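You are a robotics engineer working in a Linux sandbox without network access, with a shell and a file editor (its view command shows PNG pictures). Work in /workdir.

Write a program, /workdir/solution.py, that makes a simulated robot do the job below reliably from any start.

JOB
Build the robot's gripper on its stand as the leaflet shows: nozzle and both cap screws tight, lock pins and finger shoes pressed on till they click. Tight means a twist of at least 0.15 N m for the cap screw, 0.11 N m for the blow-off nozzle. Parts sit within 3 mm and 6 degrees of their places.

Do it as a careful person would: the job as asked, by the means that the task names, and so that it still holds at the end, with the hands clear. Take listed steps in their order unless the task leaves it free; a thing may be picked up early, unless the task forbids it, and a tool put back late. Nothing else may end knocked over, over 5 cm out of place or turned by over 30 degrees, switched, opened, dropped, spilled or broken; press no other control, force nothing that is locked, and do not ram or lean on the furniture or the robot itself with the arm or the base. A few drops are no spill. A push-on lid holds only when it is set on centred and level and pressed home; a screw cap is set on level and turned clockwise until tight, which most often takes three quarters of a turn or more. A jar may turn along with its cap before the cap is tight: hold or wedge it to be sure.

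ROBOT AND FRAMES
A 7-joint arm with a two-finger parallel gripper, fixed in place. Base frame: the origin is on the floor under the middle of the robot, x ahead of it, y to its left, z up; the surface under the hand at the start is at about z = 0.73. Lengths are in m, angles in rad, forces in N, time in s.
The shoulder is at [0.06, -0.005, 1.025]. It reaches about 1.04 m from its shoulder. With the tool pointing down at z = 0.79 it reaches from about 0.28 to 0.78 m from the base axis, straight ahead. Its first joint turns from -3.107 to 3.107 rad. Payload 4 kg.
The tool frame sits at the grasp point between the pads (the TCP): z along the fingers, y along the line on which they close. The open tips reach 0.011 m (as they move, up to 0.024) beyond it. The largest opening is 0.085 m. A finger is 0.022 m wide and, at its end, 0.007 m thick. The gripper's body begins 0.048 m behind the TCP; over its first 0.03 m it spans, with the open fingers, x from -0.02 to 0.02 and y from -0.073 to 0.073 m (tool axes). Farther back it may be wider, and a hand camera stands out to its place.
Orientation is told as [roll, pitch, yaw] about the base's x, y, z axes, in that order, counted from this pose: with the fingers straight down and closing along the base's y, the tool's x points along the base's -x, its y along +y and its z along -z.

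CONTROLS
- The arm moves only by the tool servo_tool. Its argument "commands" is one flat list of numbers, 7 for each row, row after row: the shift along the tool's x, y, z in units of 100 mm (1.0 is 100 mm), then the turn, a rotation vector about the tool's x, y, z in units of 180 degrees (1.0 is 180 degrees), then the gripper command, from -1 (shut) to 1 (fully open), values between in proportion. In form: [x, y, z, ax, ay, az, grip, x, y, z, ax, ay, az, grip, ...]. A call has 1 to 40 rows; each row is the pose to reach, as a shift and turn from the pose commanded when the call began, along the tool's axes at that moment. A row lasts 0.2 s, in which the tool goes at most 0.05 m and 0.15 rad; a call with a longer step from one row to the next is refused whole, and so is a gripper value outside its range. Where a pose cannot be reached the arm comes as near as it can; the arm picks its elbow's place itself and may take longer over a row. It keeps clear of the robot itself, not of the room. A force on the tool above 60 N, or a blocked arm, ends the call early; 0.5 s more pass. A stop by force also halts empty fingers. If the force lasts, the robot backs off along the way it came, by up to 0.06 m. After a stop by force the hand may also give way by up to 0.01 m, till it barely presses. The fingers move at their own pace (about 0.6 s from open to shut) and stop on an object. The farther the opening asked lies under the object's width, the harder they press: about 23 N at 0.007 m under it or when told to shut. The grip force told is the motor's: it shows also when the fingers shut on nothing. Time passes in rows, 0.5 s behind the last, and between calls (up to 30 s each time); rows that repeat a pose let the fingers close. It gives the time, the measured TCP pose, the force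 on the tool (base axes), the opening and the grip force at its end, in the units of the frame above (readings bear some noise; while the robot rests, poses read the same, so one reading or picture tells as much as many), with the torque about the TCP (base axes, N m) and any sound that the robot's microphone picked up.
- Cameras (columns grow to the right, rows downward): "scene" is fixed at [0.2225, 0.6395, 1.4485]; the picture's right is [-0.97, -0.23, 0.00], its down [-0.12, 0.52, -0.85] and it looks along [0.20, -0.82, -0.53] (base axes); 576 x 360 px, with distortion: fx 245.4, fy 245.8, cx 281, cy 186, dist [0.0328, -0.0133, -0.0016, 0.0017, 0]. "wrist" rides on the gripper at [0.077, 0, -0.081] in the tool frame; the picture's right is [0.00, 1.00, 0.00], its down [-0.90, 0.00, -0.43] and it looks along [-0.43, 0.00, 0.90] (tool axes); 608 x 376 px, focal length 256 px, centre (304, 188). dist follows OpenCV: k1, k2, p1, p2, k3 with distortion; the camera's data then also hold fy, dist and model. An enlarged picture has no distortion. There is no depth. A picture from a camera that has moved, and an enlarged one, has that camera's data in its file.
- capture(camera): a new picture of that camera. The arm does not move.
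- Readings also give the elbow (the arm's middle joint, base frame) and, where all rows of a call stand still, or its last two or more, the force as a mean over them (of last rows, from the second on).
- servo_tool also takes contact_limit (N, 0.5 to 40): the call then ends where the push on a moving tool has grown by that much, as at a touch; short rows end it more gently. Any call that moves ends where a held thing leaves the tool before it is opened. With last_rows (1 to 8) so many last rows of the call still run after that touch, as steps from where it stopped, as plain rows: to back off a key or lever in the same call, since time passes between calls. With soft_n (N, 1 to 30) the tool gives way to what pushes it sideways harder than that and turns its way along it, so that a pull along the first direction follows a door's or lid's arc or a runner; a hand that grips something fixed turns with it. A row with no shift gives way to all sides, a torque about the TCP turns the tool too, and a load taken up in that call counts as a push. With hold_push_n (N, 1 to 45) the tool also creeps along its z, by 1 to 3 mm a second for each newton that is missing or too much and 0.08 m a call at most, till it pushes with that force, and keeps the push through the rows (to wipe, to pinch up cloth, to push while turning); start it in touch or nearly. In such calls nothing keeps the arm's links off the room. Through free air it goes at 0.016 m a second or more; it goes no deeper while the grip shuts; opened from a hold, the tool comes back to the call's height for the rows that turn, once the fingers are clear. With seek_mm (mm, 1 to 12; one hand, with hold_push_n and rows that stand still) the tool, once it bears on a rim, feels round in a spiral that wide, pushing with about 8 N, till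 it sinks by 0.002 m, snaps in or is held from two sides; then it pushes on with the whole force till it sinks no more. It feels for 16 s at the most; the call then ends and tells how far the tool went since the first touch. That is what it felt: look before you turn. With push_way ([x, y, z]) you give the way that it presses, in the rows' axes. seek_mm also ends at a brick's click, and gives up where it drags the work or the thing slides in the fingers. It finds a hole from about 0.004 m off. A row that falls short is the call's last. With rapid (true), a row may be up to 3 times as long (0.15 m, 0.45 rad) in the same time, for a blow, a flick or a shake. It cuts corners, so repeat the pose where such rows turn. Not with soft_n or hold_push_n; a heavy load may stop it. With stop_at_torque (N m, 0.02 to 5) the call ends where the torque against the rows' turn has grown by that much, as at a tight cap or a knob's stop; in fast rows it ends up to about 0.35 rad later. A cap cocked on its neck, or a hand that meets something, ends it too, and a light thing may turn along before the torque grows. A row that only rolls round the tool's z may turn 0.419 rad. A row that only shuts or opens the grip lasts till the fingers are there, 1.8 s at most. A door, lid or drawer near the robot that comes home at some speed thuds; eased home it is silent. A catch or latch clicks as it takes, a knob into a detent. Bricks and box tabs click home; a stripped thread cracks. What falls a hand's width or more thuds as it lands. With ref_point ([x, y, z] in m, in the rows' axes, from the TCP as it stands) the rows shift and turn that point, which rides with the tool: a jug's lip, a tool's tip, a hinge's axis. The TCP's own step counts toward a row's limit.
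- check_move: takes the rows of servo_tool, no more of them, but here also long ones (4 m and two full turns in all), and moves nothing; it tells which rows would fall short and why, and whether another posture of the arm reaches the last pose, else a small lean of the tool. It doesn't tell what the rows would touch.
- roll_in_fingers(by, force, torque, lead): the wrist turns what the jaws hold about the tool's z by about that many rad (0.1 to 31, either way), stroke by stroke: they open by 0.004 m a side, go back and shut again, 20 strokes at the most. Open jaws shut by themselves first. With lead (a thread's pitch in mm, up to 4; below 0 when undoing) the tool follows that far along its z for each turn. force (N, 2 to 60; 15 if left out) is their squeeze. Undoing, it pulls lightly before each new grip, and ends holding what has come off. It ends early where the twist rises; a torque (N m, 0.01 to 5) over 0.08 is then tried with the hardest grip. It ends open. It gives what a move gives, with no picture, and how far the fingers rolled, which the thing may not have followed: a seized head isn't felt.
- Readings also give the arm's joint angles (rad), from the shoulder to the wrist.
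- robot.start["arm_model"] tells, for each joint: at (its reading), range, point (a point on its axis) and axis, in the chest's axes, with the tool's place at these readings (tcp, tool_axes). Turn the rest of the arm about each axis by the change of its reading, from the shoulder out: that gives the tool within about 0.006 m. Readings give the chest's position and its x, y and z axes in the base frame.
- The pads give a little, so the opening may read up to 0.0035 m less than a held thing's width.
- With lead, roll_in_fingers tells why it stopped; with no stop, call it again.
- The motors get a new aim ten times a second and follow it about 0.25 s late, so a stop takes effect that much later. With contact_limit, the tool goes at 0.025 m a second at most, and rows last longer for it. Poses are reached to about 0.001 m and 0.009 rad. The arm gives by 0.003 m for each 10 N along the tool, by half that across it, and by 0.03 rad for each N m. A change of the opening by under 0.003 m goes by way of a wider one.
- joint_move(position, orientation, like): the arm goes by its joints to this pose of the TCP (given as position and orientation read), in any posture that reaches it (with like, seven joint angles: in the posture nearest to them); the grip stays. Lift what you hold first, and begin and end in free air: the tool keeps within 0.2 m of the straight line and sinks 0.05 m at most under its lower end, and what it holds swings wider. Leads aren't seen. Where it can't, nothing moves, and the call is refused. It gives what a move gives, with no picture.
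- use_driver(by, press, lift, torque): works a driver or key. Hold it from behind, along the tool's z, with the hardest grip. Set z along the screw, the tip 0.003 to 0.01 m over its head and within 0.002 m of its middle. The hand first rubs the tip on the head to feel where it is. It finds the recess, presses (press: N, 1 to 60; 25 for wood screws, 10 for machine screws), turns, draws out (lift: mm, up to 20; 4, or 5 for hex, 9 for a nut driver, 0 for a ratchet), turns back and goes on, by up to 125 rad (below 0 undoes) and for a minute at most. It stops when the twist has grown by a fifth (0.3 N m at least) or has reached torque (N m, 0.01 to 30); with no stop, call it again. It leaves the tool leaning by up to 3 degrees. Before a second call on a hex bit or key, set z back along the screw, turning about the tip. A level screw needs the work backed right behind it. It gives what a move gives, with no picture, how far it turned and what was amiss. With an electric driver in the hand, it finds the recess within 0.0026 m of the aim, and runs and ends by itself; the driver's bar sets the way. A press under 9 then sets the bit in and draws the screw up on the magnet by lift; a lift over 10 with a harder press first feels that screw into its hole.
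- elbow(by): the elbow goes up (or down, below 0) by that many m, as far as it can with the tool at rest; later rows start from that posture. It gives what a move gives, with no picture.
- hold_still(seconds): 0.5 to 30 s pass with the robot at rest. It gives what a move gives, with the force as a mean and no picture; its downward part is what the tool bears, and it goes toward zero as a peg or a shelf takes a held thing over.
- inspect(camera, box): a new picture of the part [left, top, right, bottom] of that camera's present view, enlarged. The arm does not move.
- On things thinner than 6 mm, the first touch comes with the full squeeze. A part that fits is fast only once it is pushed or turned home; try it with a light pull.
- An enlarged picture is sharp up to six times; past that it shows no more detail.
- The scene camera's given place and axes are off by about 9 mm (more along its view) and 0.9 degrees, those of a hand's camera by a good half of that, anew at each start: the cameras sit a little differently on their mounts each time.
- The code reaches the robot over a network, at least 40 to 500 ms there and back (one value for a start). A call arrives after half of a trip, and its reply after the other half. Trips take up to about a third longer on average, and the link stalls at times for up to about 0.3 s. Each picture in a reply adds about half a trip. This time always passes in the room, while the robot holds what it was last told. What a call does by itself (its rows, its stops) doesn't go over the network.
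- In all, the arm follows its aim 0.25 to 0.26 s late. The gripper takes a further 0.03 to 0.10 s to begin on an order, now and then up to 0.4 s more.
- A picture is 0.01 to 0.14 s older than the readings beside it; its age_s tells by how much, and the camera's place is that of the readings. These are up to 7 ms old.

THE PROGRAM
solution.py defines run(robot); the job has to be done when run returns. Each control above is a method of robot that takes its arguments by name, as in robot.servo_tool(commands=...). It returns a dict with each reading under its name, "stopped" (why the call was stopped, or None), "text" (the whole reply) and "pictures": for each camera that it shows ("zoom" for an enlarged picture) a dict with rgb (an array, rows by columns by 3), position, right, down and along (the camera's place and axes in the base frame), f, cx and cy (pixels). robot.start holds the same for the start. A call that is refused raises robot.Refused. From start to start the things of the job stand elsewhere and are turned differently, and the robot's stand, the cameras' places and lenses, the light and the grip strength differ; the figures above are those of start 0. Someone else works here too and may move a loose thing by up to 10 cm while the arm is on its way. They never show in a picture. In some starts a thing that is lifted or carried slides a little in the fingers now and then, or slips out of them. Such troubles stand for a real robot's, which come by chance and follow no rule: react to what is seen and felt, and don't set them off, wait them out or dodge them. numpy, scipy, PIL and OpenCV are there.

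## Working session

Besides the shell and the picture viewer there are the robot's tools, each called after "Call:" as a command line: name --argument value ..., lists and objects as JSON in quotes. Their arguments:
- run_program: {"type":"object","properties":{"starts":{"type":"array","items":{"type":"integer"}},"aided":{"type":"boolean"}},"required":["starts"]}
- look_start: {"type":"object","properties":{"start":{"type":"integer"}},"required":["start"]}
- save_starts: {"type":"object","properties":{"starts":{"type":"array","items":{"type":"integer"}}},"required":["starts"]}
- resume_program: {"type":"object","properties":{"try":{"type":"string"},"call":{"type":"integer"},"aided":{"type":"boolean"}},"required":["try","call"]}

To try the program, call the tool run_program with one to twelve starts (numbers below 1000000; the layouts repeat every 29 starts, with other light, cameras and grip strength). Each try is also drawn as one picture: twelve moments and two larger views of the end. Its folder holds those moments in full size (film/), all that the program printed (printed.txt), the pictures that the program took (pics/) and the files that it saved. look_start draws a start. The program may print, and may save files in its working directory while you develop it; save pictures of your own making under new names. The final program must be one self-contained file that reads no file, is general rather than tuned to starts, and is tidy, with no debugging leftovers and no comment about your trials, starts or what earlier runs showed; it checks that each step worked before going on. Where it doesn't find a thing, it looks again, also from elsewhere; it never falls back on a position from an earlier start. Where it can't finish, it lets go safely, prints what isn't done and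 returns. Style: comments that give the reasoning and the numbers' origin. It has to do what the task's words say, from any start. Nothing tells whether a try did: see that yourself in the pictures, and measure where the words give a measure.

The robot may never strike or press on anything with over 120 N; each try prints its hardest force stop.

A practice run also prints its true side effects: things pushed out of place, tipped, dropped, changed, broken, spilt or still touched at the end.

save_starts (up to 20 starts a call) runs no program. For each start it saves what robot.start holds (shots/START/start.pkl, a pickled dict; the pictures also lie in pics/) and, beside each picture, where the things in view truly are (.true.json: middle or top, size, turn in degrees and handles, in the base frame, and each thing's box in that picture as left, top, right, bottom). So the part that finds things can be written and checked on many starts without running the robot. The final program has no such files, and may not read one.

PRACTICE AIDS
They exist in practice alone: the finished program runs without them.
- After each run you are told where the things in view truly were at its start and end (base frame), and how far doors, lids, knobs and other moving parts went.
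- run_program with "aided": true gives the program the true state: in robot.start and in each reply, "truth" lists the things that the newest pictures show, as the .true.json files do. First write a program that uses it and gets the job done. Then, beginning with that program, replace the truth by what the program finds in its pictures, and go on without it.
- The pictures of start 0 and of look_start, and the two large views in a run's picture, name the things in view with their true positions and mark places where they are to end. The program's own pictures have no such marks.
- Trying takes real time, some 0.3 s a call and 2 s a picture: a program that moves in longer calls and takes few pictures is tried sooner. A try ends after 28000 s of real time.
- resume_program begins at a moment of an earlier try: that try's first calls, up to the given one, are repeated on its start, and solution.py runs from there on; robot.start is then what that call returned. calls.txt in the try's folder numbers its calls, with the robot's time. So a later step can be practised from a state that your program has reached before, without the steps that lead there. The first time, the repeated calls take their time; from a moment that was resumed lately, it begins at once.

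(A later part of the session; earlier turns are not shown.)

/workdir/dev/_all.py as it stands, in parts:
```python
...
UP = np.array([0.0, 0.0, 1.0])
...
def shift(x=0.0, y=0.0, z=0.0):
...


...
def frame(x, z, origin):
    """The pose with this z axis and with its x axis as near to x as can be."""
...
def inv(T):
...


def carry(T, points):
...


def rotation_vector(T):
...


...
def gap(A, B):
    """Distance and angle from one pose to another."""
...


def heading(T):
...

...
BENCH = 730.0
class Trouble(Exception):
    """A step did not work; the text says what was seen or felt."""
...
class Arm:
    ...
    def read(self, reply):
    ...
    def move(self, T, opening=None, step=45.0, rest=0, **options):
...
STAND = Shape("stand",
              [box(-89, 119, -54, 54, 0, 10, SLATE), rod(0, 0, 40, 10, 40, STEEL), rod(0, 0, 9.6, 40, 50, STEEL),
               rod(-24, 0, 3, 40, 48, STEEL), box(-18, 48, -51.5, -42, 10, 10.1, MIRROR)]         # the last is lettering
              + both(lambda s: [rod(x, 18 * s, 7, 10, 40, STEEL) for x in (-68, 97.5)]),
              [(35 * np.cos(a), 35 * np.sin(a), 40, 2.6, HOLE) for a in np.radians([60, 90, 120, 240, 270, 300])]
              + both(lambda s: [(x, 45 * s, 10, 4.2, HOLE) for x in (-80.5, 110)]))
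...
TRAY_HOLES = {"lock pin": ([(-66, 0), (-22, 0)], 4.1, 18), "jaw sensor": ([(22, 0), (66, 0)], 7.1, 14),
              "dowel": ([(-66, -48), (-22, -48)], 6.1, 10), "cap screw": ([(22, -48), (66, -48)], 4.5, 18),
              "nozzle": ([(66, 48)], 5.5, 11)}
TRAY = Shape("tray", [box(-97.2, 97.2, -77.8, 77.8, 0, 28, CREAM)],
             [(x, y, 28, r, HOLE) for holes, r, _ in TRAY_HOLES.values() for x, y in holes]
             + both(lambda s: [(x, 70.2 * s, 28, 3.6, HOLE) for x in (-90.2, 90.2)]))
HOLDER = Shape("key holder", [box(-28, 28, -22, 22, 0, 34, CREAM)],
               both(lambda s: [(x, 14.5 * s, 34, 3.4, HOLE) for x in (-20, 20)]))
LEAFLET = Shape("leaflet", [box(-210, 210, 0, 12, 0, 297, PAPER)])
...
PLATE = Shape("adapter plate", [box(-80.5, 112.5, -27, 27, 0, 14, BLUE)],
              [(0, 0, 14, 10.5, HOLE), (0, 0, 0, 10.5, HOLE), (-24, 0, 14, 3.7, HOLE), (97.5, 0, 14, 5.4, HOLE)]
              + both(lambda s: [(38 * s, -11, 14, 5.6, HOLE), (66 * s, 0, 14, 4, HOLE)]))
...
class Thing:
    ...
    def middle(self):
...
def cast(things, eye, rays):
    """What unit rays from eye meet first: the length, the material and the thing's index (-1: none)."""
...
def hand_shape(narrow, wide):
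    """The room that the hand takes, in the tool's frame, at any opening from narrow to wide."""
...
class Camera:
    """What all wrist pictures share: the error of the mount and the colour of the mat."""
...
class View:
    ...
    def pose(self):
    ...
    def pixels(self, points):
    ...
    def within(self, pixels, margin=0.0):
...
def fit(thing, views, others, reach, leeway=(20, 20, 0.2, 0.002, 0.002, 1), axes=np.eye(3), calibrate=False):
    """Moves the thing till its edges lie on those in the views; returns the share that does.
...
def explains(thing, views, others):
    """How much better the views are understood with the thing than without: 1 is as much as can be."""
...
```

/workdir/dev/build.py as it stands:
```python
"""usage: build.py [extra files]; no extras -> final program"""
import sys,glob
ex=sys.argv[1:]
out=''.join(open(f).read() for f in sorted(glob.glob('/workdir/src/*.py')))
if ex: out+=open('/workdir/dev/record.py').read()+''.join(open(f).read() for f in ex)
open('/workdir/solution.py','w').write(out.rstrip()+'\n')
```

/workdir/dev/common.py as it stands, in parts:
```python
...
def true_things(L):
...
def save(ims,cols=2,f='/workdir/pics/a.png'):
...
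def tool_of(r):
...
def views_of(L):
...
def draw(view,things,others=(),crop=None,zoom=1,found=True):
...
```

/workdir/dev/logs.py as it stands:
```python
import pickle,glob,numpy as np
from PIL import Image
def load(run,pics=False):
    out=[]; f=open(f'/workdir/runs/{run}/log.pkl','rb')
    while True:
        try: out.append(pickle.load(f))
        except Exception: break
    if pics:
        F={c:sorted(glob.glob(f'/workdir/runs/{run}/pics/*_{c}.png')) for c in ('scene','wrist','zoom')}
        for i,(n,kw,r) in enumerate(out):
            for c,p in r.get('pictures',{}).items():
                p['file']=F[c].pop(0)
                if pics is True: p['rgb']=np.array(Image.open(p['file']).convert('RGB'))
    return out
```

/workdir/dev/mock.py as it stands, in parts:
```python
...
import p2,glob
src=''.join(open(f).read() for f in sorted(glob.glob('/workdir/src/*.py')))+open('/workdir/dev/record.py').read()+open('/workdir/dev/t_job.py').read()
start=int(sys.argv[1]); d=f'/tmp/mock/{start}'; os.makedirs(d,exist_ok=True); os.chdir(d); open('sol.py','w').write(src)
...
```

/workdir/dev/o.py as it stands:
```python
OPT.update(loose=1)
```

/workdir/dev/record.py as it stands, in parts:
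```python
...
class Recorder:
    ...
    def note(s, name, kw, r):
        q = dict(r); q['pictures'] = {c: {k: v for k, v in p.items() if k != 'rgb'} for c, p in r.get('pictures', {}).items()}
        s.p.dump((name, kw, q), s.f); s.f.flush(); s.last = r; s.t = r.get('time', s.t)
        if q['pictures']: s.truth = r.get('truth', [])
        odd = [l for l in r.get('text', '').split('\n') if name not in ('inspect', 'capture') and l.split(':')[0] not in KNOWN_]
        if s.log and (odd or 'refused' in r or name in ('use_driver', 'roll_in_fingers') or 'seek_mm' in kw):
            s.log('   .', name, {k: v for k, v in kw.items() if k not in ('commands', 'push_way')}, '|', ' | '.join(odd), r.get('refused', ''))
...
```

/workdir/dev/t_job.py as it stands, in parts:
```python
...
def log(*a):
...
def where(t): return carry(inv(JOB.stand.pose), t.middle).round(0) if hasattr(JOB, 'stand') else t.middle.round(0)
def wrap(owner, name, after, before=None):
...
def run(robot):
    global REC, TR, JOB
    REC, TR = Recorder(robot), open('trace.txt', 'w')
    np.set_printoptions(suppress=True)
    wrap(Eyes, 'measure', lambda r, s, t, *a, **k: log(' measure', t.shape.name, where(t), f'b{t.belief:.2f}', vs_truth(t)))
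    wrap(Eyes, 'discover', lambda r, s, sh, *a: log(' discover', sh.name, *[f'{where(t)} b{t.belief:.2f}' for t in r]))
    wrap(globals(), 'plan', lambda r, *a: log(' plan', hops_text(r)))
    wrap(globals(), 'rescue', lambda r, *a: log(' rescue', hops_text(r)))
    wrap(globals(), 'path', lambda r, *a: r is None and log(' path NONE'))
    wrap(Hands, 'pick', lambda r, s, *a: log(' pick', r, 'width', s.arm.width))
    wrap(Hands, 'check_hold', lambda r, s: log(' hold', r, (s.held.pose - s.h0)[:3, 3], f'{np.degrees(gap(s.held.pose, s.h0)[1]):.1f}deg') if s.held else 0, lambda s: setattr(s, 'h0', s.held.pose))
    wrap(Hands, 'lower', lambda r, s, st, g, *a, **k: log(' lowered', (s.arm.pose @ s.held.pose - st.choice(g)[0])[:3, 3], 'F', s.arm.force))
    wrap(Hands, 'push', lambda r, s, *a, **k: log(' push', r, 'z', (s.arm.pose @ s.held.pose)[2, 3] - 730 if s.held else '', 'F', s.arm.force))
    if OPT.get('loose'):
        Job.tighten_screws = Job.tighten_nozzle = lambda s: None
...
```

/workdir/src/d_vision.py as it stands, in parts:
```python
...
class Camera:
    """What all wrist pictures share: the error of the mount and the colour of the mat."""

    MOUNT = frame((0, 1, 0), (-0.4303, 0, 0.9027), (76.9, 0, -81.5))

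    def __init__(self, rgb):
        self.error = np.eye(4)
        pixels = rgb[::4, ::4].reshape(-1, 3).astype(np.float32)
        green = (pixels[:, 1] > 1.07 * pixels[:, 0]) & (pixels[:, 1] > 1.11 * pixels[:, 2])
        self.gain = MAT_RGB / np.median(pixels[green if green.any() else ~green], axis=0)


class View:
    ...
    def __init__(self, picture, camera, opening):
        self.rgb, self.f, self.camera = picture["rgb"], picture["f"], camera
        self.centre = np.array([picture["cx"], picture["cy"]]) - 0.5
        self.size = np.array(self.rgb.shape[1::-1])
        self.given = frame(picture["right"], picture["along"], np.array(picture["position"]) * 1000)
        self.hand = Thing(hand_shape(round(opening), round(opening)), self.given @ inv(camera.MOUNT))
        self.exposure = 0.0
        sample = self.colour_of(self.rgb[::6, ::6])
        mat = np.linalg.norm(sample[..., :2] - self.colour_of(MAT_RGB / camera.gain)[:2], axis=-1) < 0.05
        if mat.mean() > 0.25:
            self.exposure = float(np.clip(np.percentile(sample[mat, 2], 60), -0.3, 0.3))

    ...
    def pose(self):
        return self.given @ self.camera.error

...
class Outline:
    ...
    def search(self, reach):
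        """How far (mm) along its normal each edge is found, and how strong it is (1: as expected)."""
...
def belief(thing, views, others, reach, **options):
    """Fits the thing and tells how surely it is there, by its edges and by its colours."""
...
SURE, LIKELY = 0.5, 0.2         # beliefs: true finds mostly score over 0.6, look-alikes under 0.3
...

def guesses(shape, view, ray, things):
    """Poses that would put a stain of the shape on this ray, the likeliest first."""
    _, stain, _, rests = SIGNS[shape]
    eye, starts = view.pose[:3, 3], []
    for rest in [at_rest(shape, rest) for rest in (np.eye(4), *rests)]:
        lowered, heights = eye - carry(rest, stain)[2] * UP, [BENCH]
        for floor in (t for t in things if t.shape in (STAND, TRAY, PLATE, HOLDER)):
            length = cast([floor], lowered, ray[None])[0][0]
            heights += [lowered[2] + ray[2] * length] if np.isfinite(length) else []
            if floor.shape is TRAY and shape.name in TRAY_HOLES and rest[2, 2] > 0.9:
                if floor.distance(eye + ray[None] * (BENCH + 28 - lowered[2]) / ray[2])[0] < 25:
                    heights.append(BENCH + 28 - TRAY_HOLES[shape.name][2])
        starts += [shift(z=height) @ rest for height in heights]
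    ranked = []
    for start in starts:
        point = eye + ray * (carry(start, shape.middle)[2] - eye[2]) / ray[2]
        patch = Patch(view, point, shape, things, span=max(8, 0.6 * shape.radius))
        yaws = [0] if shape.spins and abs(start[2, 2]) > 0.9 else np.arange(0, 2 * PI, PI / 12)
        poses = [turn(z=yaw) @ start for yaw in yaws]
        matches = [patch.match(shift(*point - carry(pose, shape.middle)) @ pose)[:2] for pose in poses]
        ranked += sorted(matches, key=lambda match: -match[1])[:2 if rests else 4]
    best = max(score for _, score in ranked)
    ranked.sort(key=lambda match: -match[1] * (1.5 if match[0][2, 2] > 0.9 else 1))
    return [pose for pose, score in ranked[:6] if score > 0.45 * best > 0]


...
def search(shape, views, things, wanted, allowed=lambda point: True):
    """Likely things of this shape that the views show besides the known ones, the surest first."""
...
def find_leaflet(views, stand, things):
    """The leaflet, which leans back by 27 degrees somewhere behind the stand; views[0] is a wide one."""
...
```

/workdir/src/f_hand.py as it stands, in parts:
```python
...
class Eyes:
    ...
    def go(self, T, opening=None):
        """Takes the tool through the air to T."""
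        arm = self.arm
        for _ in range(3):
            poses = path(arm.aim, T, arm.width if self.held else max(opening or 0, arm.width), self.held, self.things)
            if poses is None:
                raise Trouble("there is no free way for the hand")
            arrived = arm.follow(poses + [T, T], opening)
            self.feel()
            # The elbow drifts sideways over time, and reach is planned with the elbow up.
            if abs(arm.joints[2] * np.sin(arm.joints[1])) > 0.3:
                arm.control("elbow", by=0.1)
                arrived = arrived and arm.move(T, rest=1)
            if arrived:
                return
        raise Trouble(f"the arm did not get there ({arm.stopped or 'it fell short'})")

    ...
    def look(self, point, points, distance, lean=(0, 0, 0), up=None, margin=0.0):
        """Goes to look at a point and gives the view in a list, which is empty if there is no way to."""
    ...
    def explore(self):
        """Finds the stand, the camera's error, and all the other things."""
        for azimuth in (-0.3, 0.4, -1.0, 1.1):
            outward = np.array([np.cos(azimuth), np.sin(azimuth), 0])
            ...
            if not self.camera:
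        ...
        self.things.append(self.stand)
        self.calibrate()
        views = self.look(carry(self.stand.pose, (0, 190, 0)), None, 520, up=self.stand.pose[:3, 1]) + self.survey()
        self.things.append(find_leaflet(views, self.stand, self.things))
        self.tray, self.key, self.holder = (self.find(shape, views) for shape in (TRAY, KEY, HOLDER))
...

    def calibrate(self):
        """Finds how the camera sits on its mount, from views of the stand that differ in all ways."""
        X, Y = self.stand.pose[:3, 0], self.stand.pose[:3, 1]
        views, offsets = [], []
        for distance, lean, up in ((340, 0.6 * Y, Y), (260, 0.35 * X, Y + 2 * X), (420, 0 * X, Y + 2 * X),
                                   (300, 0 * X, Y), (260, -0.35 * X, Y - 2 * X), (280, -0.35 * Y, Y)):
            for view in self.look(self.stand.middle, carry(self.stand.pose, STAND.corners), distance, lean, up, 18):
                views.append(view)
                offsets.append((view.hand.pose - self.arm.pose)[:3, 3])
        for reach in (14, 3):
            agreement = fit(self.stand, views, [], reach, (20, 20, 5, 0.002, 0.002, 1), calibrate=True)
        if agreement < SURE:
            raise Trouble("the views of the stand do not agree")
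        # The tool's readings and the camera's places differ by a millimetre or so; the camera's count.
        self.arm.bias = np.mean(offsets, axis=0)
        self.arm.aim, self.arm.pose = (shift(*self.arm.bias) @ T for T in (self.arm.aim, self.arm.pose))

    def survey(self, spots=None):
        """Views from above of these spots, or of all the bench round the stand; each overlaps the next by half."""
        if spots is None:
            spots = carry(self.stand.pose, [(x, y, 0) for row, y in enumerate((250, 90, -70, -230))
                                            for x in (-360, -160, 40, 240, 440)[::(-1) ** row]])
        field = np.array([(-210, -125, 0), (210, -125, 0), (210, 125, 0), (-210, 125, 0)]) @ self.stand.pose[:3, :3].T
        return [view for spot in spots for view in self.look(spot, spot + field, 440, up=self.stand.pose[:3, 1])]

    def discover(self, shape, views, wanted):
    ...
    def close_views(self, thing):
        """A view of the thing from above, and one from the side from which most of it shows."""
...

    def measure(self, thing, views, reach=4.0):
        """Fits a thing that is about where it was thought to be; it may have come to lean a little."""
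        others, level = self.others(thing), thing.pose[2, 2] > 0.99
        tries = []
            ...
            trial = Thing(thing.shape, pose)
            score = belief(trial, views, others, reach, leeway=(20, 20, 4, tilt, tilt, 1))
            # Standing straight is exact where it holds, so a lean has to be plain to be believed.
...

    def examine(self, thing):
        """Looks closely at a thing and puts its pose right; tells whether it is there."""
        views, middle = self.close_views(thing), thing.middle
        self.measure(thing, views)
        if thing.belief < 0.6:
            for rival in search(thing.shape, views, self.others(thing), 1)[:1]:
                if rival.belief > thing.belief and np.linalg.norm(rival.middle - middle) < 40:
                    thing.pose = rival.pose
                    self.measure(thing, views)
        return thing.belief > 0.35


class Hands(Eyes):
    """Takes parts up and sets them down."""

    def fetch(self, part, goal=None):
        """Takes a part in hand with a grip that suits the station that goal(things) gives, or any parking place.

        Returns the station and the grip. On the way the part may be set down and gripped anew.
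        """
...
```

View /workdir/pics/a.png

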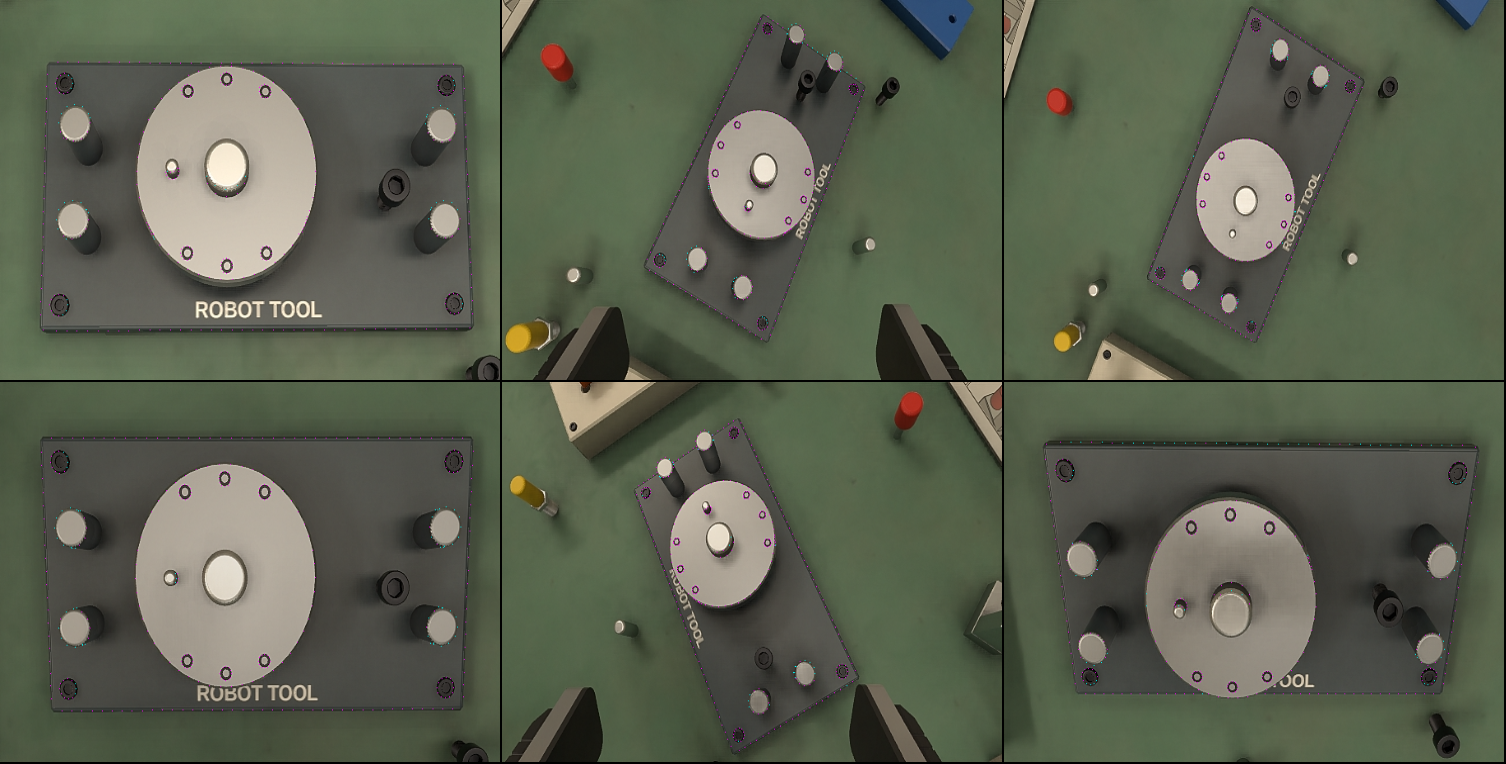

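```bash
cd /workdir; cat > dev/q1.py <<'E'
from common import *
for run in sys.argv[1:]:
  L=load(run,True); TH=true_things(L); cam,V=views_of(L)
  S=TH[0]; st=Thing(STAND,S.pose.copy()); cal=V[1:7]
  for reach,vs in ((14,cal),(3,cal),(4,V[:28]),(2,V[:28]),(2,V[:28])): print(round(fit(st,vs,[],reach,(20,20,5,.002,.002,1),calibrate=True),2), (inv(S.pose)@st.pose)[:3,3], np.degrees(rotation_vector(inv(S.pose)@st.pose)), cam.error[:3,3], np.degrees(rotation_vector(cam.error)))
  for i,v in enumerate(V[:28]):
    if v.within(v.pixels(st.middle),60):
      t=Thing(STAND,st.pose.copy()); a=fit(t,[v],[],3); print('  ',i,round(a,2),(inv(st.pose)@t.pose)[:2,3],end='')
  print()
E
OMP_NUM_THREADS=1 python3 dev/q1.py 018_start1 018_start3
```

```text
0.84 [ 0.3  -1.6   0.71] [-0.01  0.03 -0.35] [ 3.8   1.86 10.  ] [-0.2   0.47  0.64]
0.84 [ 0.3 -1.6  0.7] [-0.02  0.05 -0.56] [ 3.76  1.88 10.05] [-0.2   0.44  0.85]
0.83 [ 0.43 -1.71  0.81] [-0.02  0.03 -0.  ] [3.5  2.64 9.63] [-0.07  0.59  0.31]
0.83 [ 0.44 -1.72  0.81] [-0.02  0.01 -0.  ] [3.5  2.63 9.62] [-0.07  0.59  0.31]
0.83 [ 0.44 -1.71  0.81] [-0.02  0.01 -0.01] [3.49 2.63 9.61] [-0.07  0.59  0.31]
   0 0.83 [-0.03 -0.18]   1 0.86 [0.22 0.04]   2 0.85 [-0.3  -0.19]   3 0.84 [0.14 0.14]   4 0.86 [-0.1   0.07]   5 0.87 [0.18 0.04]   6 0.82 [-0.33  0.  ]   7 0.83 [-0.35 -0.02]   20 0.88 [-0.08 -0.24]
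0.85 [ 1.22 -0.76 -0.31] [ 0.02 -0.04  0.02] [ 2.36 -2.59 -8.65] [ 0.21 -0.03  0.31]
0.85 [ 1.24 -0.74 -0.31] [ 0.03 -0.07 -0.08] [ 2.34 -2.55 -8.68] [ 0.21 -0.04  0.42]
0.84 [ 1.23 -0.69 -0.21] [ 0.01 -0.03 -0.03] [ 2.87 -2.68 -8.85] [ 0.2  -0.14  0.36]
0.84 [ 1.22 -0.7  -0.21] [-0.   -0.01 -0.03] [ 2.87 -2.68 -8.84] [ 0.2  -0.14  0.36]
0.84 [ 1.22 -0.7  -0.21] [-0.01  0.   -0.02] [ 2.89 -2.69 -8.84] [ 0.19 -0.14  0.35]
   0 0.83 [ 0.18 -0.03]   1 0.85 [-0.11 -0.08]   2 0.86 [ 0.03 -0.08]   3 0.86 [-0.02  0.2 ]   4 0.86 [-0.06  0.02]   5 0.87 [-0.01  0.07]   6 0.83 [ 0.04 -0.  ]   7 0.86 [-0.06  0.14]   20 0.87 [-0.01  0.07]
```

```bash
cd /workdir; cat > dev/q2.py <<'E'
from common import *
L=load('018_start1',True); TH=true_things(L); cam,V=views_of(L)
S=TH[0]; st=Thing(STAND,S.pose.copy()); cal=V[1:7]
for reach,vs in ((14,cal),(4,V[:28]),(2,V[:28])): fit(st,vs,[],reach,(20,20,5,.002,.002,1),calibrate=True)
D=st.pose@inv(S.pose)
for t in TH: t.pose=D@t.pose
ims=[]
for name,p in (('lock pin',(-11,165,17)),('cap screw',(77,-3,23))):
    t=min(TH,key=lambda t:np.linalg.norm(carry(inv(st.pose),t.middle)-p)); o=[x for x in TH if x is not t]
    vs=[v for v in V[28:] if np.linalg.norm(v.pixels(t.middle)-v.size/2)<100]; P=t.pose.copy()
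    print(name,len(vs),fit(t,vs,o,4,(20,20,4,.002,.002,1)),explains(t,vs,o),(t.pose-P)[:3,3],[v.exposure for v in vs]); ims+=[draw(v,[t],o) for v in vs]
save([cv2.resize(i,(380,380)) for i in ims],4)
E
OMP_NUM_THREADS=1 python3 dev/q2.py
```

```text
lock pin 2 0.783462614350508 0.79579186 [ 0.63 -0.15  0.35] [0.017279624938964844, 0.013370513916015625]
cap screw 2 0.9041501453053444 0.49506015 [ 0.91 -0.05 -0.79] [0.0, 0.0]
```

View /workdir/pics/a.png

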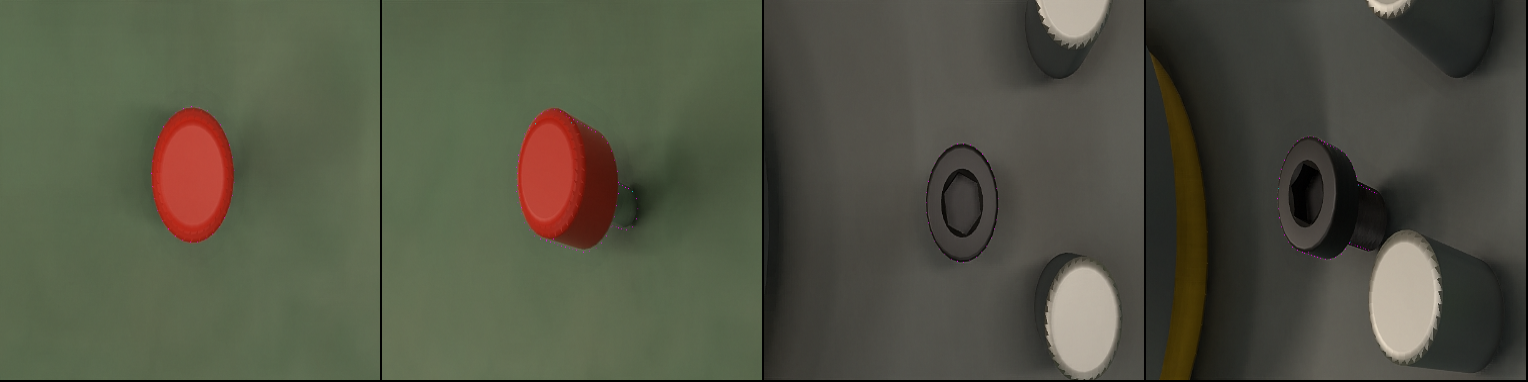

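```bash
cd /workdir; python3 - <<'E'
p='src/d_vision.py'; s=open(p).read()
s=s.replace('''"""What all wrist pictures share: the error of the mount and the colour of the mat."""''','''"""What all wrist pictures share: the errors of the mount and of the height, and the colour of the mat."""''')
s=s.replace("        self.error = np.eye(4)\n        pixels","        self.error, self.rise = np.eye(4), 0.0\n        pixels")
s=s.replace("        self.hand = Thing(hand_shape(round(opening), round(opening)), self.given @ inv(camera.MOUNT))\n","        self.hand = Thing(hand_shape(round(opening), round(opening)), shift(z=camera.rise) @ self.given @ inv(camera.MOUNT))\n")
s=s.replace("        return self.given @ self.camera.error","        return shift(z=self.camera.rise) @ self.given @ self.camera.error")
s=s.replace('''def guesses(shape''','''def supported(thing, things):
    """The pose of a loose thing shifted up or down till it rests on the bench, on a flat top or in a hole of the tray."""
    skin, floor = thing.skin(), BENCH
    for below in (t for t in things if t.shape in (STAND, TRAY, PLATE, HOLDER)):
        length = cast([below], thing.middle + 10 * UP, -UP[None])[0][0]
        floor = max(floor, thing.middle[2] + 10 - length)
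        if below.shape is TRAY and thing.shape.name in TRAY_HOLES and thing.upright:
            holes, radius, depth = TRAY_HOLES[thing.shape.name]
            if np.linalg.norm(carry(inv(below.pose), thing.middle)[:2] - holes, axis=1).min() < radius:
                return shift(z=BENCH + 28 - depth - skin[:, 2].min()) @ thing.pose
    return shift(z=floor - skin[:, 2].min()) @ thing.pose


def guesses(shape''')
open(p,'w').write(s)

p='src/f_hand.py'; s=open(p).read()
old=s[s.index("        self.calibrate()\n        views = self.look"):s.index("        self.things.append(find_leaflet")]
s=s.replace(old,'''        views = self.calibrate()
''')
old=s[s.index("    def calibrate(self):"):s.index("    def survey(self")]
new='''    def calibrate(self):
        """Finds how the camera sits on its mount, from views of the stand that differ in all ways.

        Only views with the stand off their middle tell the camera's roll from the stand's turn, so
        a wide view and those of a survey count too. These are returned.
        """
        X, Y = self.stand.pose[:3, 0], self.stand.pose[:3, 1]
        close, offsets, leeway = [], [], (20, 20, 5, 0.002, 0.002, 1)
        for distance, lean, up in ((340, 0.6 * Y, Y), (260, 0.35 * X, Y + 2 * X), (420, 0 * X, Y + 2 * X),
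                                   (300, 0 * X, Y), (260, -0.35 * X, Y - 2 * X), (280, -0.35 * Y, Y)):
            for view in self.look(self.stand.middle, carry(self.stand.pose, STAND.corners), distance, lean, up, 18):
                close.append(view)
                offsets.append((view.hand.pose - self.arm.pose)[:3, 3])
        fit(self.stand, close, [], 14, leeway, calibrate=True)
        views = self.look(carry(self.stand.pose, (0, 190, 0)), None, 520, up=Y) + self.survey()
        if [fit(self.stand, close + views, [], reach, leeway, calibrate=True) for reach in (5, 2)][-1] < SURE:
            raise Trouble("the views of the stand do not agree")
        # The tool's readings, the camera's places and the bench's height differ by a millimetre or so.
        self.camera.rise = BENCH - self.stand.pose[2, 3]
        self.stand.pose = frame(self.stand.pose[:3, 0], UP, self.stand.pose[:3, 3] + self.camera.rise * UP)
        self.arm.bias = np.mean(offsets, axis=0) + self.camera.rise * UP
        self.arm.aim, self.arm.pose = (shift(*self.arm.bias) @ T for T in (self.arm.aim, self.arm.pose))
        return views

'''
s=s.replace(old,new)
old=s[s.index("    def examine(self, thing):"):s.index("class Hands(Eyes)")]
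new='''    def examine(self, thing):
        """Looks closely at a loose thing and puts its pose right; tells whether it is there."""
        views, others = self.close_views(thing), self.others(thing)
        self.measure(thing, views)
        rivals = [Thing(thing.shape, supported(thing, others))]
        if gap(rivals[0].pose, thing.pose)[0] < 2.5:
            rivals = []
        if thing.belief < 0.6:
            rivals += search(thing.shape, views, others, 1)[:1]
        for rival in (r for r in rivals if np.linalg.norm(r.middle - thing.middle) < 40):
            self.measure(rival, views, others)
            if rival.belief > thing.belief:
                thing.pose, thing.belief = rival.pose, rival.belief
        if gap(resting_pose := supported(thing, others), thing.pose)[0] < 2.5:
            thing.pose = resting_pose
        return thing.belief > 0.35


'''
s=s.replace(old,new)
s=s.replace("    def measure(self, thing, views, reach=4.0):","    def measure(self, thing, views, others=None):").replace("        others, level = self.others(thing), thing.pose[2, 2] > 0.99","        others, level = others or self.others(thing), thing.pose[2, 2] > 0.99").replace("belief(trial, views, others, reach, leeway","belief(trial, views, others, 4, leeway")
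s=s.replace("if abs(arm.joints[2] * np.sin(arm.joints[1])) > 0.3:","if abs(arm.joints[2] * np.sin(arm.joints[1])) > (0.45 if arrived else 0.1):").replace("arrived = arrived and arm.move(T, rest=1)","arrived = arrived and arm.move(T, rest=2)")
open(p,'w').write(s)
E
cat >> dev/q2.py <<'E'
lf=find_leaflet(V[7:28],st,[st]); tl=[t for t in TH if t.shape is LEAFLET]
print(carry(inv(st.pose),lf.middle),np.degrees(heading(inv(st.pose)@lf.pose)),lf.belief,[(carry(inv(st.pose),t.middle),np.degrees(heading(inv(st.pose)@t.pose))) for t in tl])
save([draw(V[7],[lf]),draw(V[10],[lf])])
E
OMP_NUM_THREADS=1 python3 dev/q2.py
```

```text
lock pin 2 0.783462614350508 0.79579186 [ 0.63 -0.15  0.35] [0.017279624938964844, 0.013370513916015625]
cap screw 2 0.9041501453053444 0.49506015 [ 0.91 -0.05 -0.79] [0.0, 0.0]
[ 90.09 291.93 129.87] 1.4065822226441127 0.7696735209383607 [(array([ 90.62, 291.05, 129.83]), np.float64(1.0000000000000013))]
```

View /workdir/pics/a.png

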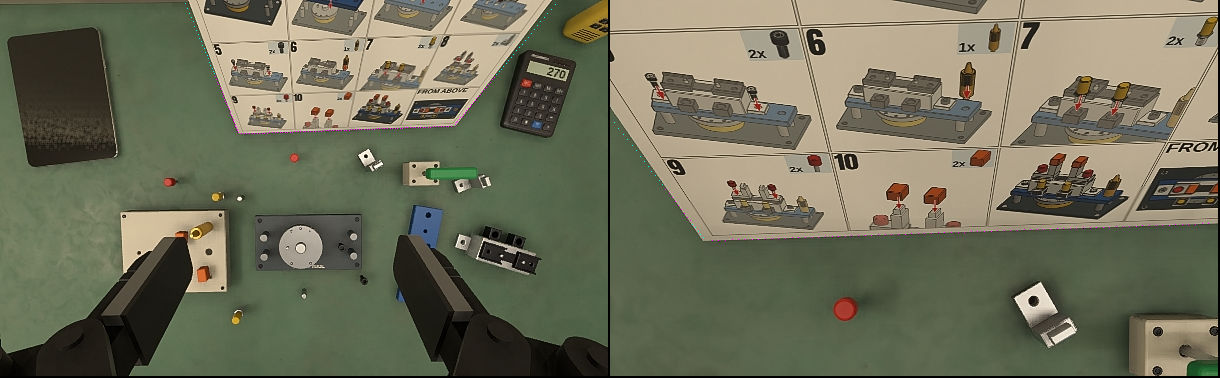

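```bash
cd /workdir; python3 - <<'E'
p='dev/t_job.py'; s=open(p).read()
s=s.replace("    wrap(globals(), 'plan',","    wrap(globals(), 'find_leaflet', lambda r, *a: log(' leaflet', where(r), f'b{r.belief:.2f}', 'cam', JOB.camera.error[:3, 3], 'bias', JOB.arm.bias))\n    wrap(globals(), 'plan',")
s=s.replace("s.log and (odd or","s.log and name != 'elbow' and (odd or")
open(p,'w').write(s)
E
sed -i "s/if s.log and (odd or/if s.log and name != 'elbow' and (odd or/" dev/record.py
OMP_NUM_THREADS=1 timeout 550 python3 dev/mock.py 1 last=2; tail -5 /tmp/mock/1/trace.txt; python3 dev/build.py dev/t_job.py dev/o.py
```

```text
103 calls, cpu 50
[92 129s cpu47]  pick True width 53.0
[94 134s cpu48]  hold None [0. 0. 0.] 0.0deg
[97 139s cpu48]  lowered [-0. -0. -2.] F [0 0 0]
[103 148s cpu50]  measure adapter plate [16. -0. 47.] b0.93 
[103 148s cpu50] end
```

Call:
run_program --starts '[1,3]' --aided true

```text
start 1: the program ran to its end; ended at 529 s after 236 calls; force stops 0; side effects: gr screw1 is still touched; picture: runs/019_start1/film.png
truly, at the start (base frame, m): adapter plate middle [0.587, -0.189, 0.737], turned -10.0 degrees; gripper body middle [0.602, -0.341, 0.756], turned 72.0 degrees; steel dowel middle [0.515, 0.04, 0.743], turned -145.0 degrees; jaw sensor middle [0.71, 0.198, 0.751], turned 93.0 degrees; gripper finger middle [0.728, -0.275, 0.758], turned 112.0 degrees; steel dowel middle [0.705, 0.159, 0.743], turned 94.0 degrees; jaw sensor middle [0.479, 0.168, 0.751], turned -80.0 degrees; gripper finger middle [0.775, -0.087, 0.758], turned 30.0 degrees; cap screw middle [0.611, -0.032, 0.753], turned 158.0 degrees; lock pin middle [0.78, 0.055, 0.747], turned -43.0 degrees; finger shoe middle [0.634, 0.265, 0.767],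 turned -95.0 degrees; cap screw middle [0.542, -0.076, 0.743], turned -40.0 degrees; lock pin middle [0.738, 0.288, 0.747], turned 2.0 degrees; finger shoe middle [0.567, 0.227, 0.767], turned 97.0 degrees; blow-off nozzle middle [0.653, 0.219, 0.788], turned -90.0 degrees; t-handle hex key middle [0.748, -0.185, 0.796], turned -90.0 degrees
truly, at the end (base frame, m): adapter plate middle [0.614, 0.028, 0.777], turned -91.0 degrees; gripper body middle [0.604, 0.045, 0.81], turned -91.0 degrees; jaw sensor middle [0.71, 0.198, 0.751], turned 93.0 degrees; gripper finger middle [0.728, -0.275, 0.758], turned 112.0 degrees; jaw sensor middle [0.479, 0.168, 0.751], turned -80.0 degrees; gripper finger middle [0.775, -0.087, 0.758], turned 30.0 degrees; cap screw middle [0.557, 0.263, 0.76], turned 118.0 degrees; lock pin middle [0.78, 0.055, 0.747], turned -43.0 degrees; finger shoe middle [0.634, 0.265, 0.767], turned -95.0 degrees; cap screw middle [0.616, 0.111, 0.794], turned 60.0 degrees; finger shoe middle [0.567, 0.227, 0.767], turned 97.0 degrees; blow-off nozzle middle [0.653, 0.219, 0.788], turned -90.0 degrees; t-handle hex key middle [0.748, -0.185, 0.796], turned -90.0 degrees; leaflet middle [0.931, -0.045, 0.863], turned -89.0 degrees
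ion, grip, 8 if clicks else 3 if shape in THREAD else 1.5)
    ~~~~~~~~~~^^^^^^^^^^^^^^^^^^^^^^^^^^^^^^^^^^^^^^^^^^^^^^^^^^^^^^^^^^^^^^^
  File "solution.py", line 1649, in g
    r = f(*a, **k)
  File "solution.py", line 1439, in lower
    raise Trouble(f"the {self.held.shape.name} stays {self.height(pose, way):.0f} mm above its place")
<run_path>.Trouble: the cap screw stays 3 mm above its place

236 calls, cpu 54

start 3: the program ran to its end; ended at 539 s after 276 calls; force stops 0; side effects: gr sensor0 is still touched; picture: runs/019_start3/film.png
truly, at the start (base frame, m): adapter plate middle [0.431, -0.28, 0.737], turned 12.0 degrees; gripper body middle [0.76, -0.141, 0.756], turned 103.0 degrees; steel dowel middle [0.495, 0.099, 0.743], turned 43.0 degrees; jaw sensor middle [0.714, 0.236, 0.751], turned 47.0 degrees; gripper finger middle [0.583, -0.423, 0.758], turned -61.0 degrees; steel dowel middle [0.502, 0.165, 0.743], turned 178.0 degrees; jaw sensor middle [0.468, -0.023, 0.751], turned 44.0 degrees; gripper finger middle [0.514, -0.519, 0.758], turned 83.0 degrees; cap screw middle [0.446, -0.089, 0.743], turned 144.0 degrees; lock pin middle [0.75, 0.099, 0.747], turned -113.0 degrees; finger shoe middle [0.601, 0.149, 0.767], turned 163.0 degrees; cap screw middle [0.527, -0.201, 0.743], turned 65.0 degrees; lock pin middle [0.702, 0.076, 0.747], turned -108.0 degrees; finger shoe middle [0.555, 0.198, 0.767], turned -5.0 degrees; blow-off nozzle middle [0.653, 0.119, 0.788], turned -90.0 degrees; t-handle hex key middle [0.748, -0.285, 0.796], turned -90.0 degrees
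truly, at the end (base frame, m): adapter plate middle [0.615, -0.071, 0.777], turned -90.0 degrees; gripper body middle [0.604, -0.055, 0.81], turned -90.0 degrees; jaw sensor middle [0.582, -0.031, 0.815], turned 34.0 degrees; gripper finger middle [0.583, -0.423, 0.758], turned -61.0 degrees; jaw sensor middle [0.468, -0.023, 0.751], turned 44.0 degrees; gripper finger middle [0.386, -0.435, 0.758], turned 136.0 degrees; cap screw middle [0.616, -0.121, 0.794], turned 65.0 degrees; lock pin middle [0.75, 0.099, 0.747], turned -113.0 degrees; finger shoe middle [0.601, 0.149, 0.767], turned 163.0 degrees; cap screw middle [0.615, 0.011, 0.794], turned 158.0 degrees; lock pin middle [0.702, 0.076, 0.747], turned -108.0 degrees; finger shoe middle [0.555, 0.198, 0.767], turned -5.0 degrees; blow-off nozzle middle [0.616, -0.153, 0.821], turned -115.0 degrees; t-handle hex key middle [0.748, -0.285, 0.796], turned -90.0 degrees; leaflet middle [0.941, -0.076, 0.863], turned -93.0 degrees
on, grip, 8 if clicks else 3 if shape in THREAD else 1.5)
    ~~~~~~~~~~^^^^^^^^^^^^^^^^^^^^^^^^^^^^^^^^^^^^^^^^^^^^^^^^^^^^^^^^^^^^^^^
  File "solution.py", line 1649, in g
    r = f(*a, **k)
  File "solution.py", line 1439, in lower
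    raise Trouble(f"the {self.held.shape.name} stays {self.height(pose, way):.0f} mm above its place")
<run_path>.Trouble: the jaw sensor stays 2 mm above its place

276 calls, cpu 59
```

```bash
cd /workdir; cat > dev/tr.sh <<'E'
#!/bin/bash
# usage: tr.sh run [from-pattern]
grep -v '^  \|discover' /workdir/runs/$1/trace.txt | sed -n "/${2:-== 1 }/,\$p" | sed 's/ cpu[0-9]*//; s/  */ /g; s/servo_tool //; s/stopped: //' | cut -c1-${3:-230}
E
chmod +x dev/tr.sh; grep leaflet runs/019_start1/trace.txt; dev/tr.sh 019_start1
```

```text
[59 112s cpu7]  leaflet [ 90. 292. 130.] b0.77 cam [ 3.5  2.4 10.3] bias [-1.1 -0.4 -0.3]
[59 112s] == 1 clearing the stand
[65 157s] measure cap screw [77. -4. 16.] b0.75 err [-0.6 -0.1 -6.5] tilt 0/0
[65 157s] measure cap screw [77. -4. 22.] b0.79 err [-0.6 -0.2 -0.6] tilt 0/0
[65 157s] plan 0/0 w13 o25/25 c0.2/0.0 at[-4. -4.]
[72 175s] pick True width 12.8
[74 180s] hold None [-1.7 -0.1 1. ] 2.8deg
[77 186s] . {'contact_limit': 7} | stopped in row 9: the force on the tool changed by as much as was asked; the commanded pose now lies on the row's line, as far along as the tool got 
[78 189s] . {'hold_push_n': 10, 'seek_mm': 4} | the tool went since the first touch: [0.0002, 0.0004, -0.0103] | stopped in row 2: it sank and bears again, or is held from two sides; the commanded pose is now the measured one 
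[78 189s] lowered [-0.1 -0.4 -6.2] F [-0.2 0.5 0.1]
[84 200s] measure dowel [-114. 90. 12.] b0.70 err [-1.1 -0.1 -1.2] tilt 0/0
[84 200s] plan 0/0 w10 o22/22 c0.1/0.0 at[ 0. -5.]
[91 216s] pick True width 9.5
[93 221s] hold None [0. 0. 0.] 0.0deg
[97 229s] lowered [ 0.3 -0.9 -1. ] F [0.4 2.5 0. ]
[105 244s] measure gripper body [387. -13. 25.] b0.77 err [-1.3 -0.6 -1.3] dyaw 0.4 tilt 0/0
[105 244s] plan 0/0 w44 o56/56 c0.2/0.0 at[ 0. -6.]
[113 263s] pick True width 43.7
[115 270s] hold None [ 0.9 -0. -0.6] 0.2deg
[118 276s] lowered [ 0.3 -0.8 -0.6] F [ 0.9 -0.7 -4.8]
[120 280s] == 2 mounting the plate
[124 288s] measure adapter plate [233. -28. 6.] b0.82 err [-1.6 0.7 -0.9] dyaw -0.2 tilt 0/0
[124 288s] plan 0/0 w54 o66/66 c0.0/0.3 at[ 0. -4.]
[130 302s] pick True width 53.9
[132 307s] hold None [0. 0. 0.] 0.0deg
[135 314s] lowered [ 0.1 0.1 -0.9] F [-1.5 -0.1 -2. ]
[141 325s] measure adapter plate [17. 1. 46.] b0.84 err [-0.3 0.7 -0.5] dyaw 0.3 tilt 0/0
[141 325s] == 3 mounting the left dowel
[145 333s] measure dowel [-261. -58. 31.] b0.72 err [-0.5 -1.4 -0.7] tilt 6/0
[145 333s] plan 6/0 w10 o22/22 c0.1/0.0 at[ 0. -5.]
[151 347s] pick True width 9.7
[153 353s] hold None [ 1.1 -0. -0.3] 3.7deg
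[157 361s] . {'contact_limit': 7} | stopped in row 8: the force on the tool changed by as much as was asked; the commanded pose now lies on the row's line, as far along as the tool got 
[158 364s] . {'hold_push_n': 10, 'seek_mm': 4} | the tool went since the first touch: [-0.0004, 0.0005, -0.0087] | stopped in row 2: it sank and bears again, or is held from two sides; the commanded pose is now the measured one 
[158 364s] lowered [-0.5 0.6 -0.2] F [ 0. -0.9 0.6]
[166 377s] measure dowel [-38. -11. 56.] b0.75 err [-0.6 -0. -0.6] tilt 0/0
[166 377s] == 4 mounting the right dowel
[172 390s] measure dowel [ 5. -100. 12.] b0.67 err [-0.8 -0.6 -0.6] tilt 0/0
[172 390s] plan 0/0 w10 o22/22 c0.0/0.0 at[ 0. -5.]
[179 405s] pick True width 9.8
[181 409s] hold None [0. 0. 0.] 0.0deg
[185 417s] . {'contact_limit': 7} | stopped in row 9: the force on the tool changed by as much as was asked; the commanded pose now lies on the row's line, as far along as the tool got 
[186 420s] . {'hold_push_n': 10, 'seek_mm': 4} | the tool went since the first touch: [0.0001, 0.0002, -0.008] | stopped in row 2: it sank and bears again, or is held from two sides; the commanded pose is now the measured one 
[186 420s] lowered [ 0.6 0.5 -0.4] F [-1. -0.4 0.5]
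[192 429s] measure dowel [ 38. -10. 56.] b0.77 err [-1. -0.1 -1. ] tilt 0/0
[192 429s] == 5 mounting the body
[196 438s] measure gripper body [-299. -230. 26.] b0.65 err [-0.7 -0.3 -0.9] dyaw -0.2 tilt 0/0
[196 438s] plan 0/0 w44 o56/56 c0.0/0.2 at[ 0. -6.]
[203 454s] pick True width 44.0
[205 459s] hold None [0. 0. 0.] 0.0deg
[209 468s] lowered [ 0.1 0.2 -0.6] F [-2. 1.4 -1.8]
[215 479s] measure gripper body [ 0. -10. 79.] b0.73 err [-0.7 -0.5 -1.2] dyaw 0.4 tilt 0/0
[215 479s] == 6 mounting the left screw
[221 493s] measure cap screw [121. -73. 13.] b0.89 err [-0.9 -0.3 -0.1] tilt 0/0
[221 493s] plan 0/0 w13 o25/25 c0.0/0.2 at[-4. -4.]
[229 510s] pick True width 11.5
[231 517s] hold None [ 0.1 -0.1 -1.9] 0.2deg
[235 526s] . {'contact_limit': 7} | stopped in row 12: the force on the tool changed by as much as was asked; the commanded pose now lies on the row's line, as far along as the tool got 
[236 528s] push False z 53.1 F [-2.9 0.1 9.1]
[236 528s] Traceback (most recent call last):
<run_path>.Trouble: the cap screw stays 3 mm above its place

[236 528s] end
```

```bash
cd /workdir; sed -i "s/s\/stopped: \/\/'/s\/stopped: \/\/; s\/; the commanded pose.*\/\/; s\/the force on the tool changed by as much as was asked\/touch\/; s\/the tool went since the first touch\/went\/; s\/stopped in row\/row\/'/" dev/tr.sh; dev/tr.sh 019_start3 | grep -v 'plan 0/0\|pick True'
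```

```text
[57 93s] == 1 clearing the stand
[63 136s] measure finger [ 464. -101. 28.] b0.82 err [ 0.3 -0.9 0.1] dyaw 0.4 tilt 0/0
[71 154s] hold None [-1.1 -0. 0.3] 1.9deg
[76 162s] lowered [0.2 0.8 0.6] F [-0.8 0.3 -0.6]
[78 164s] == 2 mounting the plate
[82 170s] measure adapter plate [ 225. -184. 6.] b0.80 err [-0.1 -0.9 -0.8] dyaw 0.4 tilt 0/0
[92 191s] hold None [0. 0. 0.] 0.0deg
[96 199s] lowered [ 0. -0.3 -0.5] F [-0.1 -1.7 -1.7]
[102 208s] measure adapter plate [16. 0. 46.] b0.83 err [ 0.1 -0.6 -1.1] dyaw 0.3 tilt 0/0
[102 208s] == 3 mounting the left dowel
[108 220s] measure dowel [-220. -113. 13.] b0.59 err [ 0.1 -1.2 -0.3] tilt 0/0
[108 220s] measure dowel [-220. -113. 13.] b0.59 err [ 0. -1.3 -0.3] tilt 0/0
[117 239s] hold None [-1.2 0. -0.2] 2.0deg
[122 248s] lowered [ 0.2 -0.3 0.8] F [-3. 0.1 2.9]
[128 256s] measure dowel [-38. -11. 56.] b0.79 err [ 0.3 -1.2 -0.5] tilt 0/0
[128 256s] == 4 mounting the right dowel
[132 263s] measure dowel [-154. -120. 12.] b0.60 err [-0.2 -1. -0.8] tilt 0/0
[132 263s] measure dowel [-154. -120. 12.] b0.58 err [-0.2 -1. -0.8] tilt 0/0
[141 280s] hold None [0. 0. 0.] 0.0deg
[145 286s] . {'contact_limit': 7} | row 6: touch
[146 290s] . {'hold_push_n': 10, 'seek_mm': 4} | went: [-0.0004, -0.0001, -0.0085] | row 2: it sank and bears again, or is held from two sides
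[146 290s] lowered [ 0.8 -0.3 0.1] F [-0.1 -0.1 -0.5]
[152 298s] measure dowel [ 39. -10. 57.] b0.80 err [-0.4 -0.7 -0.3] tilt 0/0
[152 298s] == 5 mounting the body
[156 304s] measure gripper body [ 86. 145. 25.] b0.79 err [-0.7 -0.8 -1.3] dyaw -0.3 tilt 0/0
[168 332s] hold None [0. 0. 0.] 0.0deg
[172 340s] lowered [0.5 0.5 0.2] F [-0.7 0.6 0.6]
[178 351s] measure gripper body [ 0. -11. 80.] b0.74 err [ 0.5 -1.5 -1. ] dyaw 0.4 tilt 0/0
[178 351s] == 6 mounting the left screw
[184 363s] measure cap screw [145. -88. 12.] b0.87 err [ 0.3 -0.1 -0.9] tilt 2/0
[184 363s] plan 2/0 w13 o25/25 c0.1/0.2 at[-4. -4.]
[193 383s] hold None [-0.4 0.1 -1.1] 0.1deg
[197 390s] . {'contact_limit': 7} | row 12: touch
[197 390s] lowered [-0.4 0.3 2.5] F [ 0.7 -0.3 -0.3]
[205 404s] measure cap screw [-66. -0. 64.] b0.93 err [-0.1 -1.2 -0.1] tilt 0/0
[205 404s] == 7 mounting the right screw
[211 416s] measure cap screw [ 34. -169. 13.] b0.85 err [-0.1 -1.1 -0.1] tilt 0/0
[222 439s] hold None [-0.5 0.1 -1.1] 0.2deg
[227 448s] lowered [ 0.2 -0. 2. ] F [-3.3 0. 4.1]
[235 462s] measure cap screw [66. 1. 64.] b0.98 err [-0. -1.4 0.3] tilt 0/0
[235 462s] == 8 tightening the screws
[235 462s] == 9 mounting the nozzle
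[239 468s] measure nozzle [-174. 38. 59.] b0.62 err [ 0.2 -1.1 1. ] tilt 0/0
[249 487s] hold None [0. 0. 0.] 0.0deg
[253 494s] lowered [0.4 0.4 1.4] F [-2.8 -0.1 5.7]
[259 502s] measure nozzle [98. 1. 91.] b0.56 err [ 0.1 -0.8 -0.5] tilt 0/0
[259 502s] == 10 mounting the left sensor
[263 511s] measure jaw sensor [-291. 99. 23.] b0.90 err [ 0. -1.2 1.7] tilt 0/0
[272 530s] hold None [-1.7 -0. 0.1] 1.9deg
[275 537s] . {'contact_limit': 7} | row 15: touch
[276 539s] push False z 64.7 F [-4. 1.9 8.6]
[276 539s] Traceback (most recent call last):
<run_path>.Trouble: the jaw sensor stays 2 mm above its place

[276 539s] end
```

```bash
cd /workdir; cat > dev/q3.py <<'E'
from common import *
for run in sys.argv[1:]:
  L=load(run); print(run); tool=None; prev=None; T0=None
  for i,(n,k,r) in enumerate(L):
    if 'position' in r:
        tool=tool_of(r); w=r['gripper_width']*1000
        if n=='servo_tool' and len(k['commands'])==7 and k['commands'][6]==-1: T0=tool; P=prev
    if r.get('truth'):
        prev=r['truth']
        if T0 is not None:
            near=lambda TR,T:min(TR,key=lambda t:np.linalg.norm(np.array(t['centre'])*1000-T[:3,3]))
            a,b=near(P,T0),near(r['truth'],tool); p0,p1=carry(inv(T0),np.array(a['centre'])*1000),carry(inv(tool),np.array(b['centre'])*1000)
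            C=r['pictures']['zoom']; G=frame(C['right'],C['along'],np.array(C['position'])*1000)@inv(Camera.MOUNT)
            print(i,a['name'][-8:],'before',p0,'after',p1,'tilt',b['tilt'],'yaw %.0f'%np.degrees(heading(tool)),'cam-tool',(G-tool)[:3,3]); T0=None
E
python3 dev/q3.py 019_start1 019_start3
```

```text
019_start1Traceback (most recent call last):
  File "/workdir/dev/q3.py", line 13, in <module>
    C=r['pictures']['zoom']; G=frame(C['right'],C['along'],np.array(C['position'])*1000)@inv(Camera.MOUNT)
      ~~~~~~~~~~~~~^^^^^^^^
KeyError: 'zoom'
```

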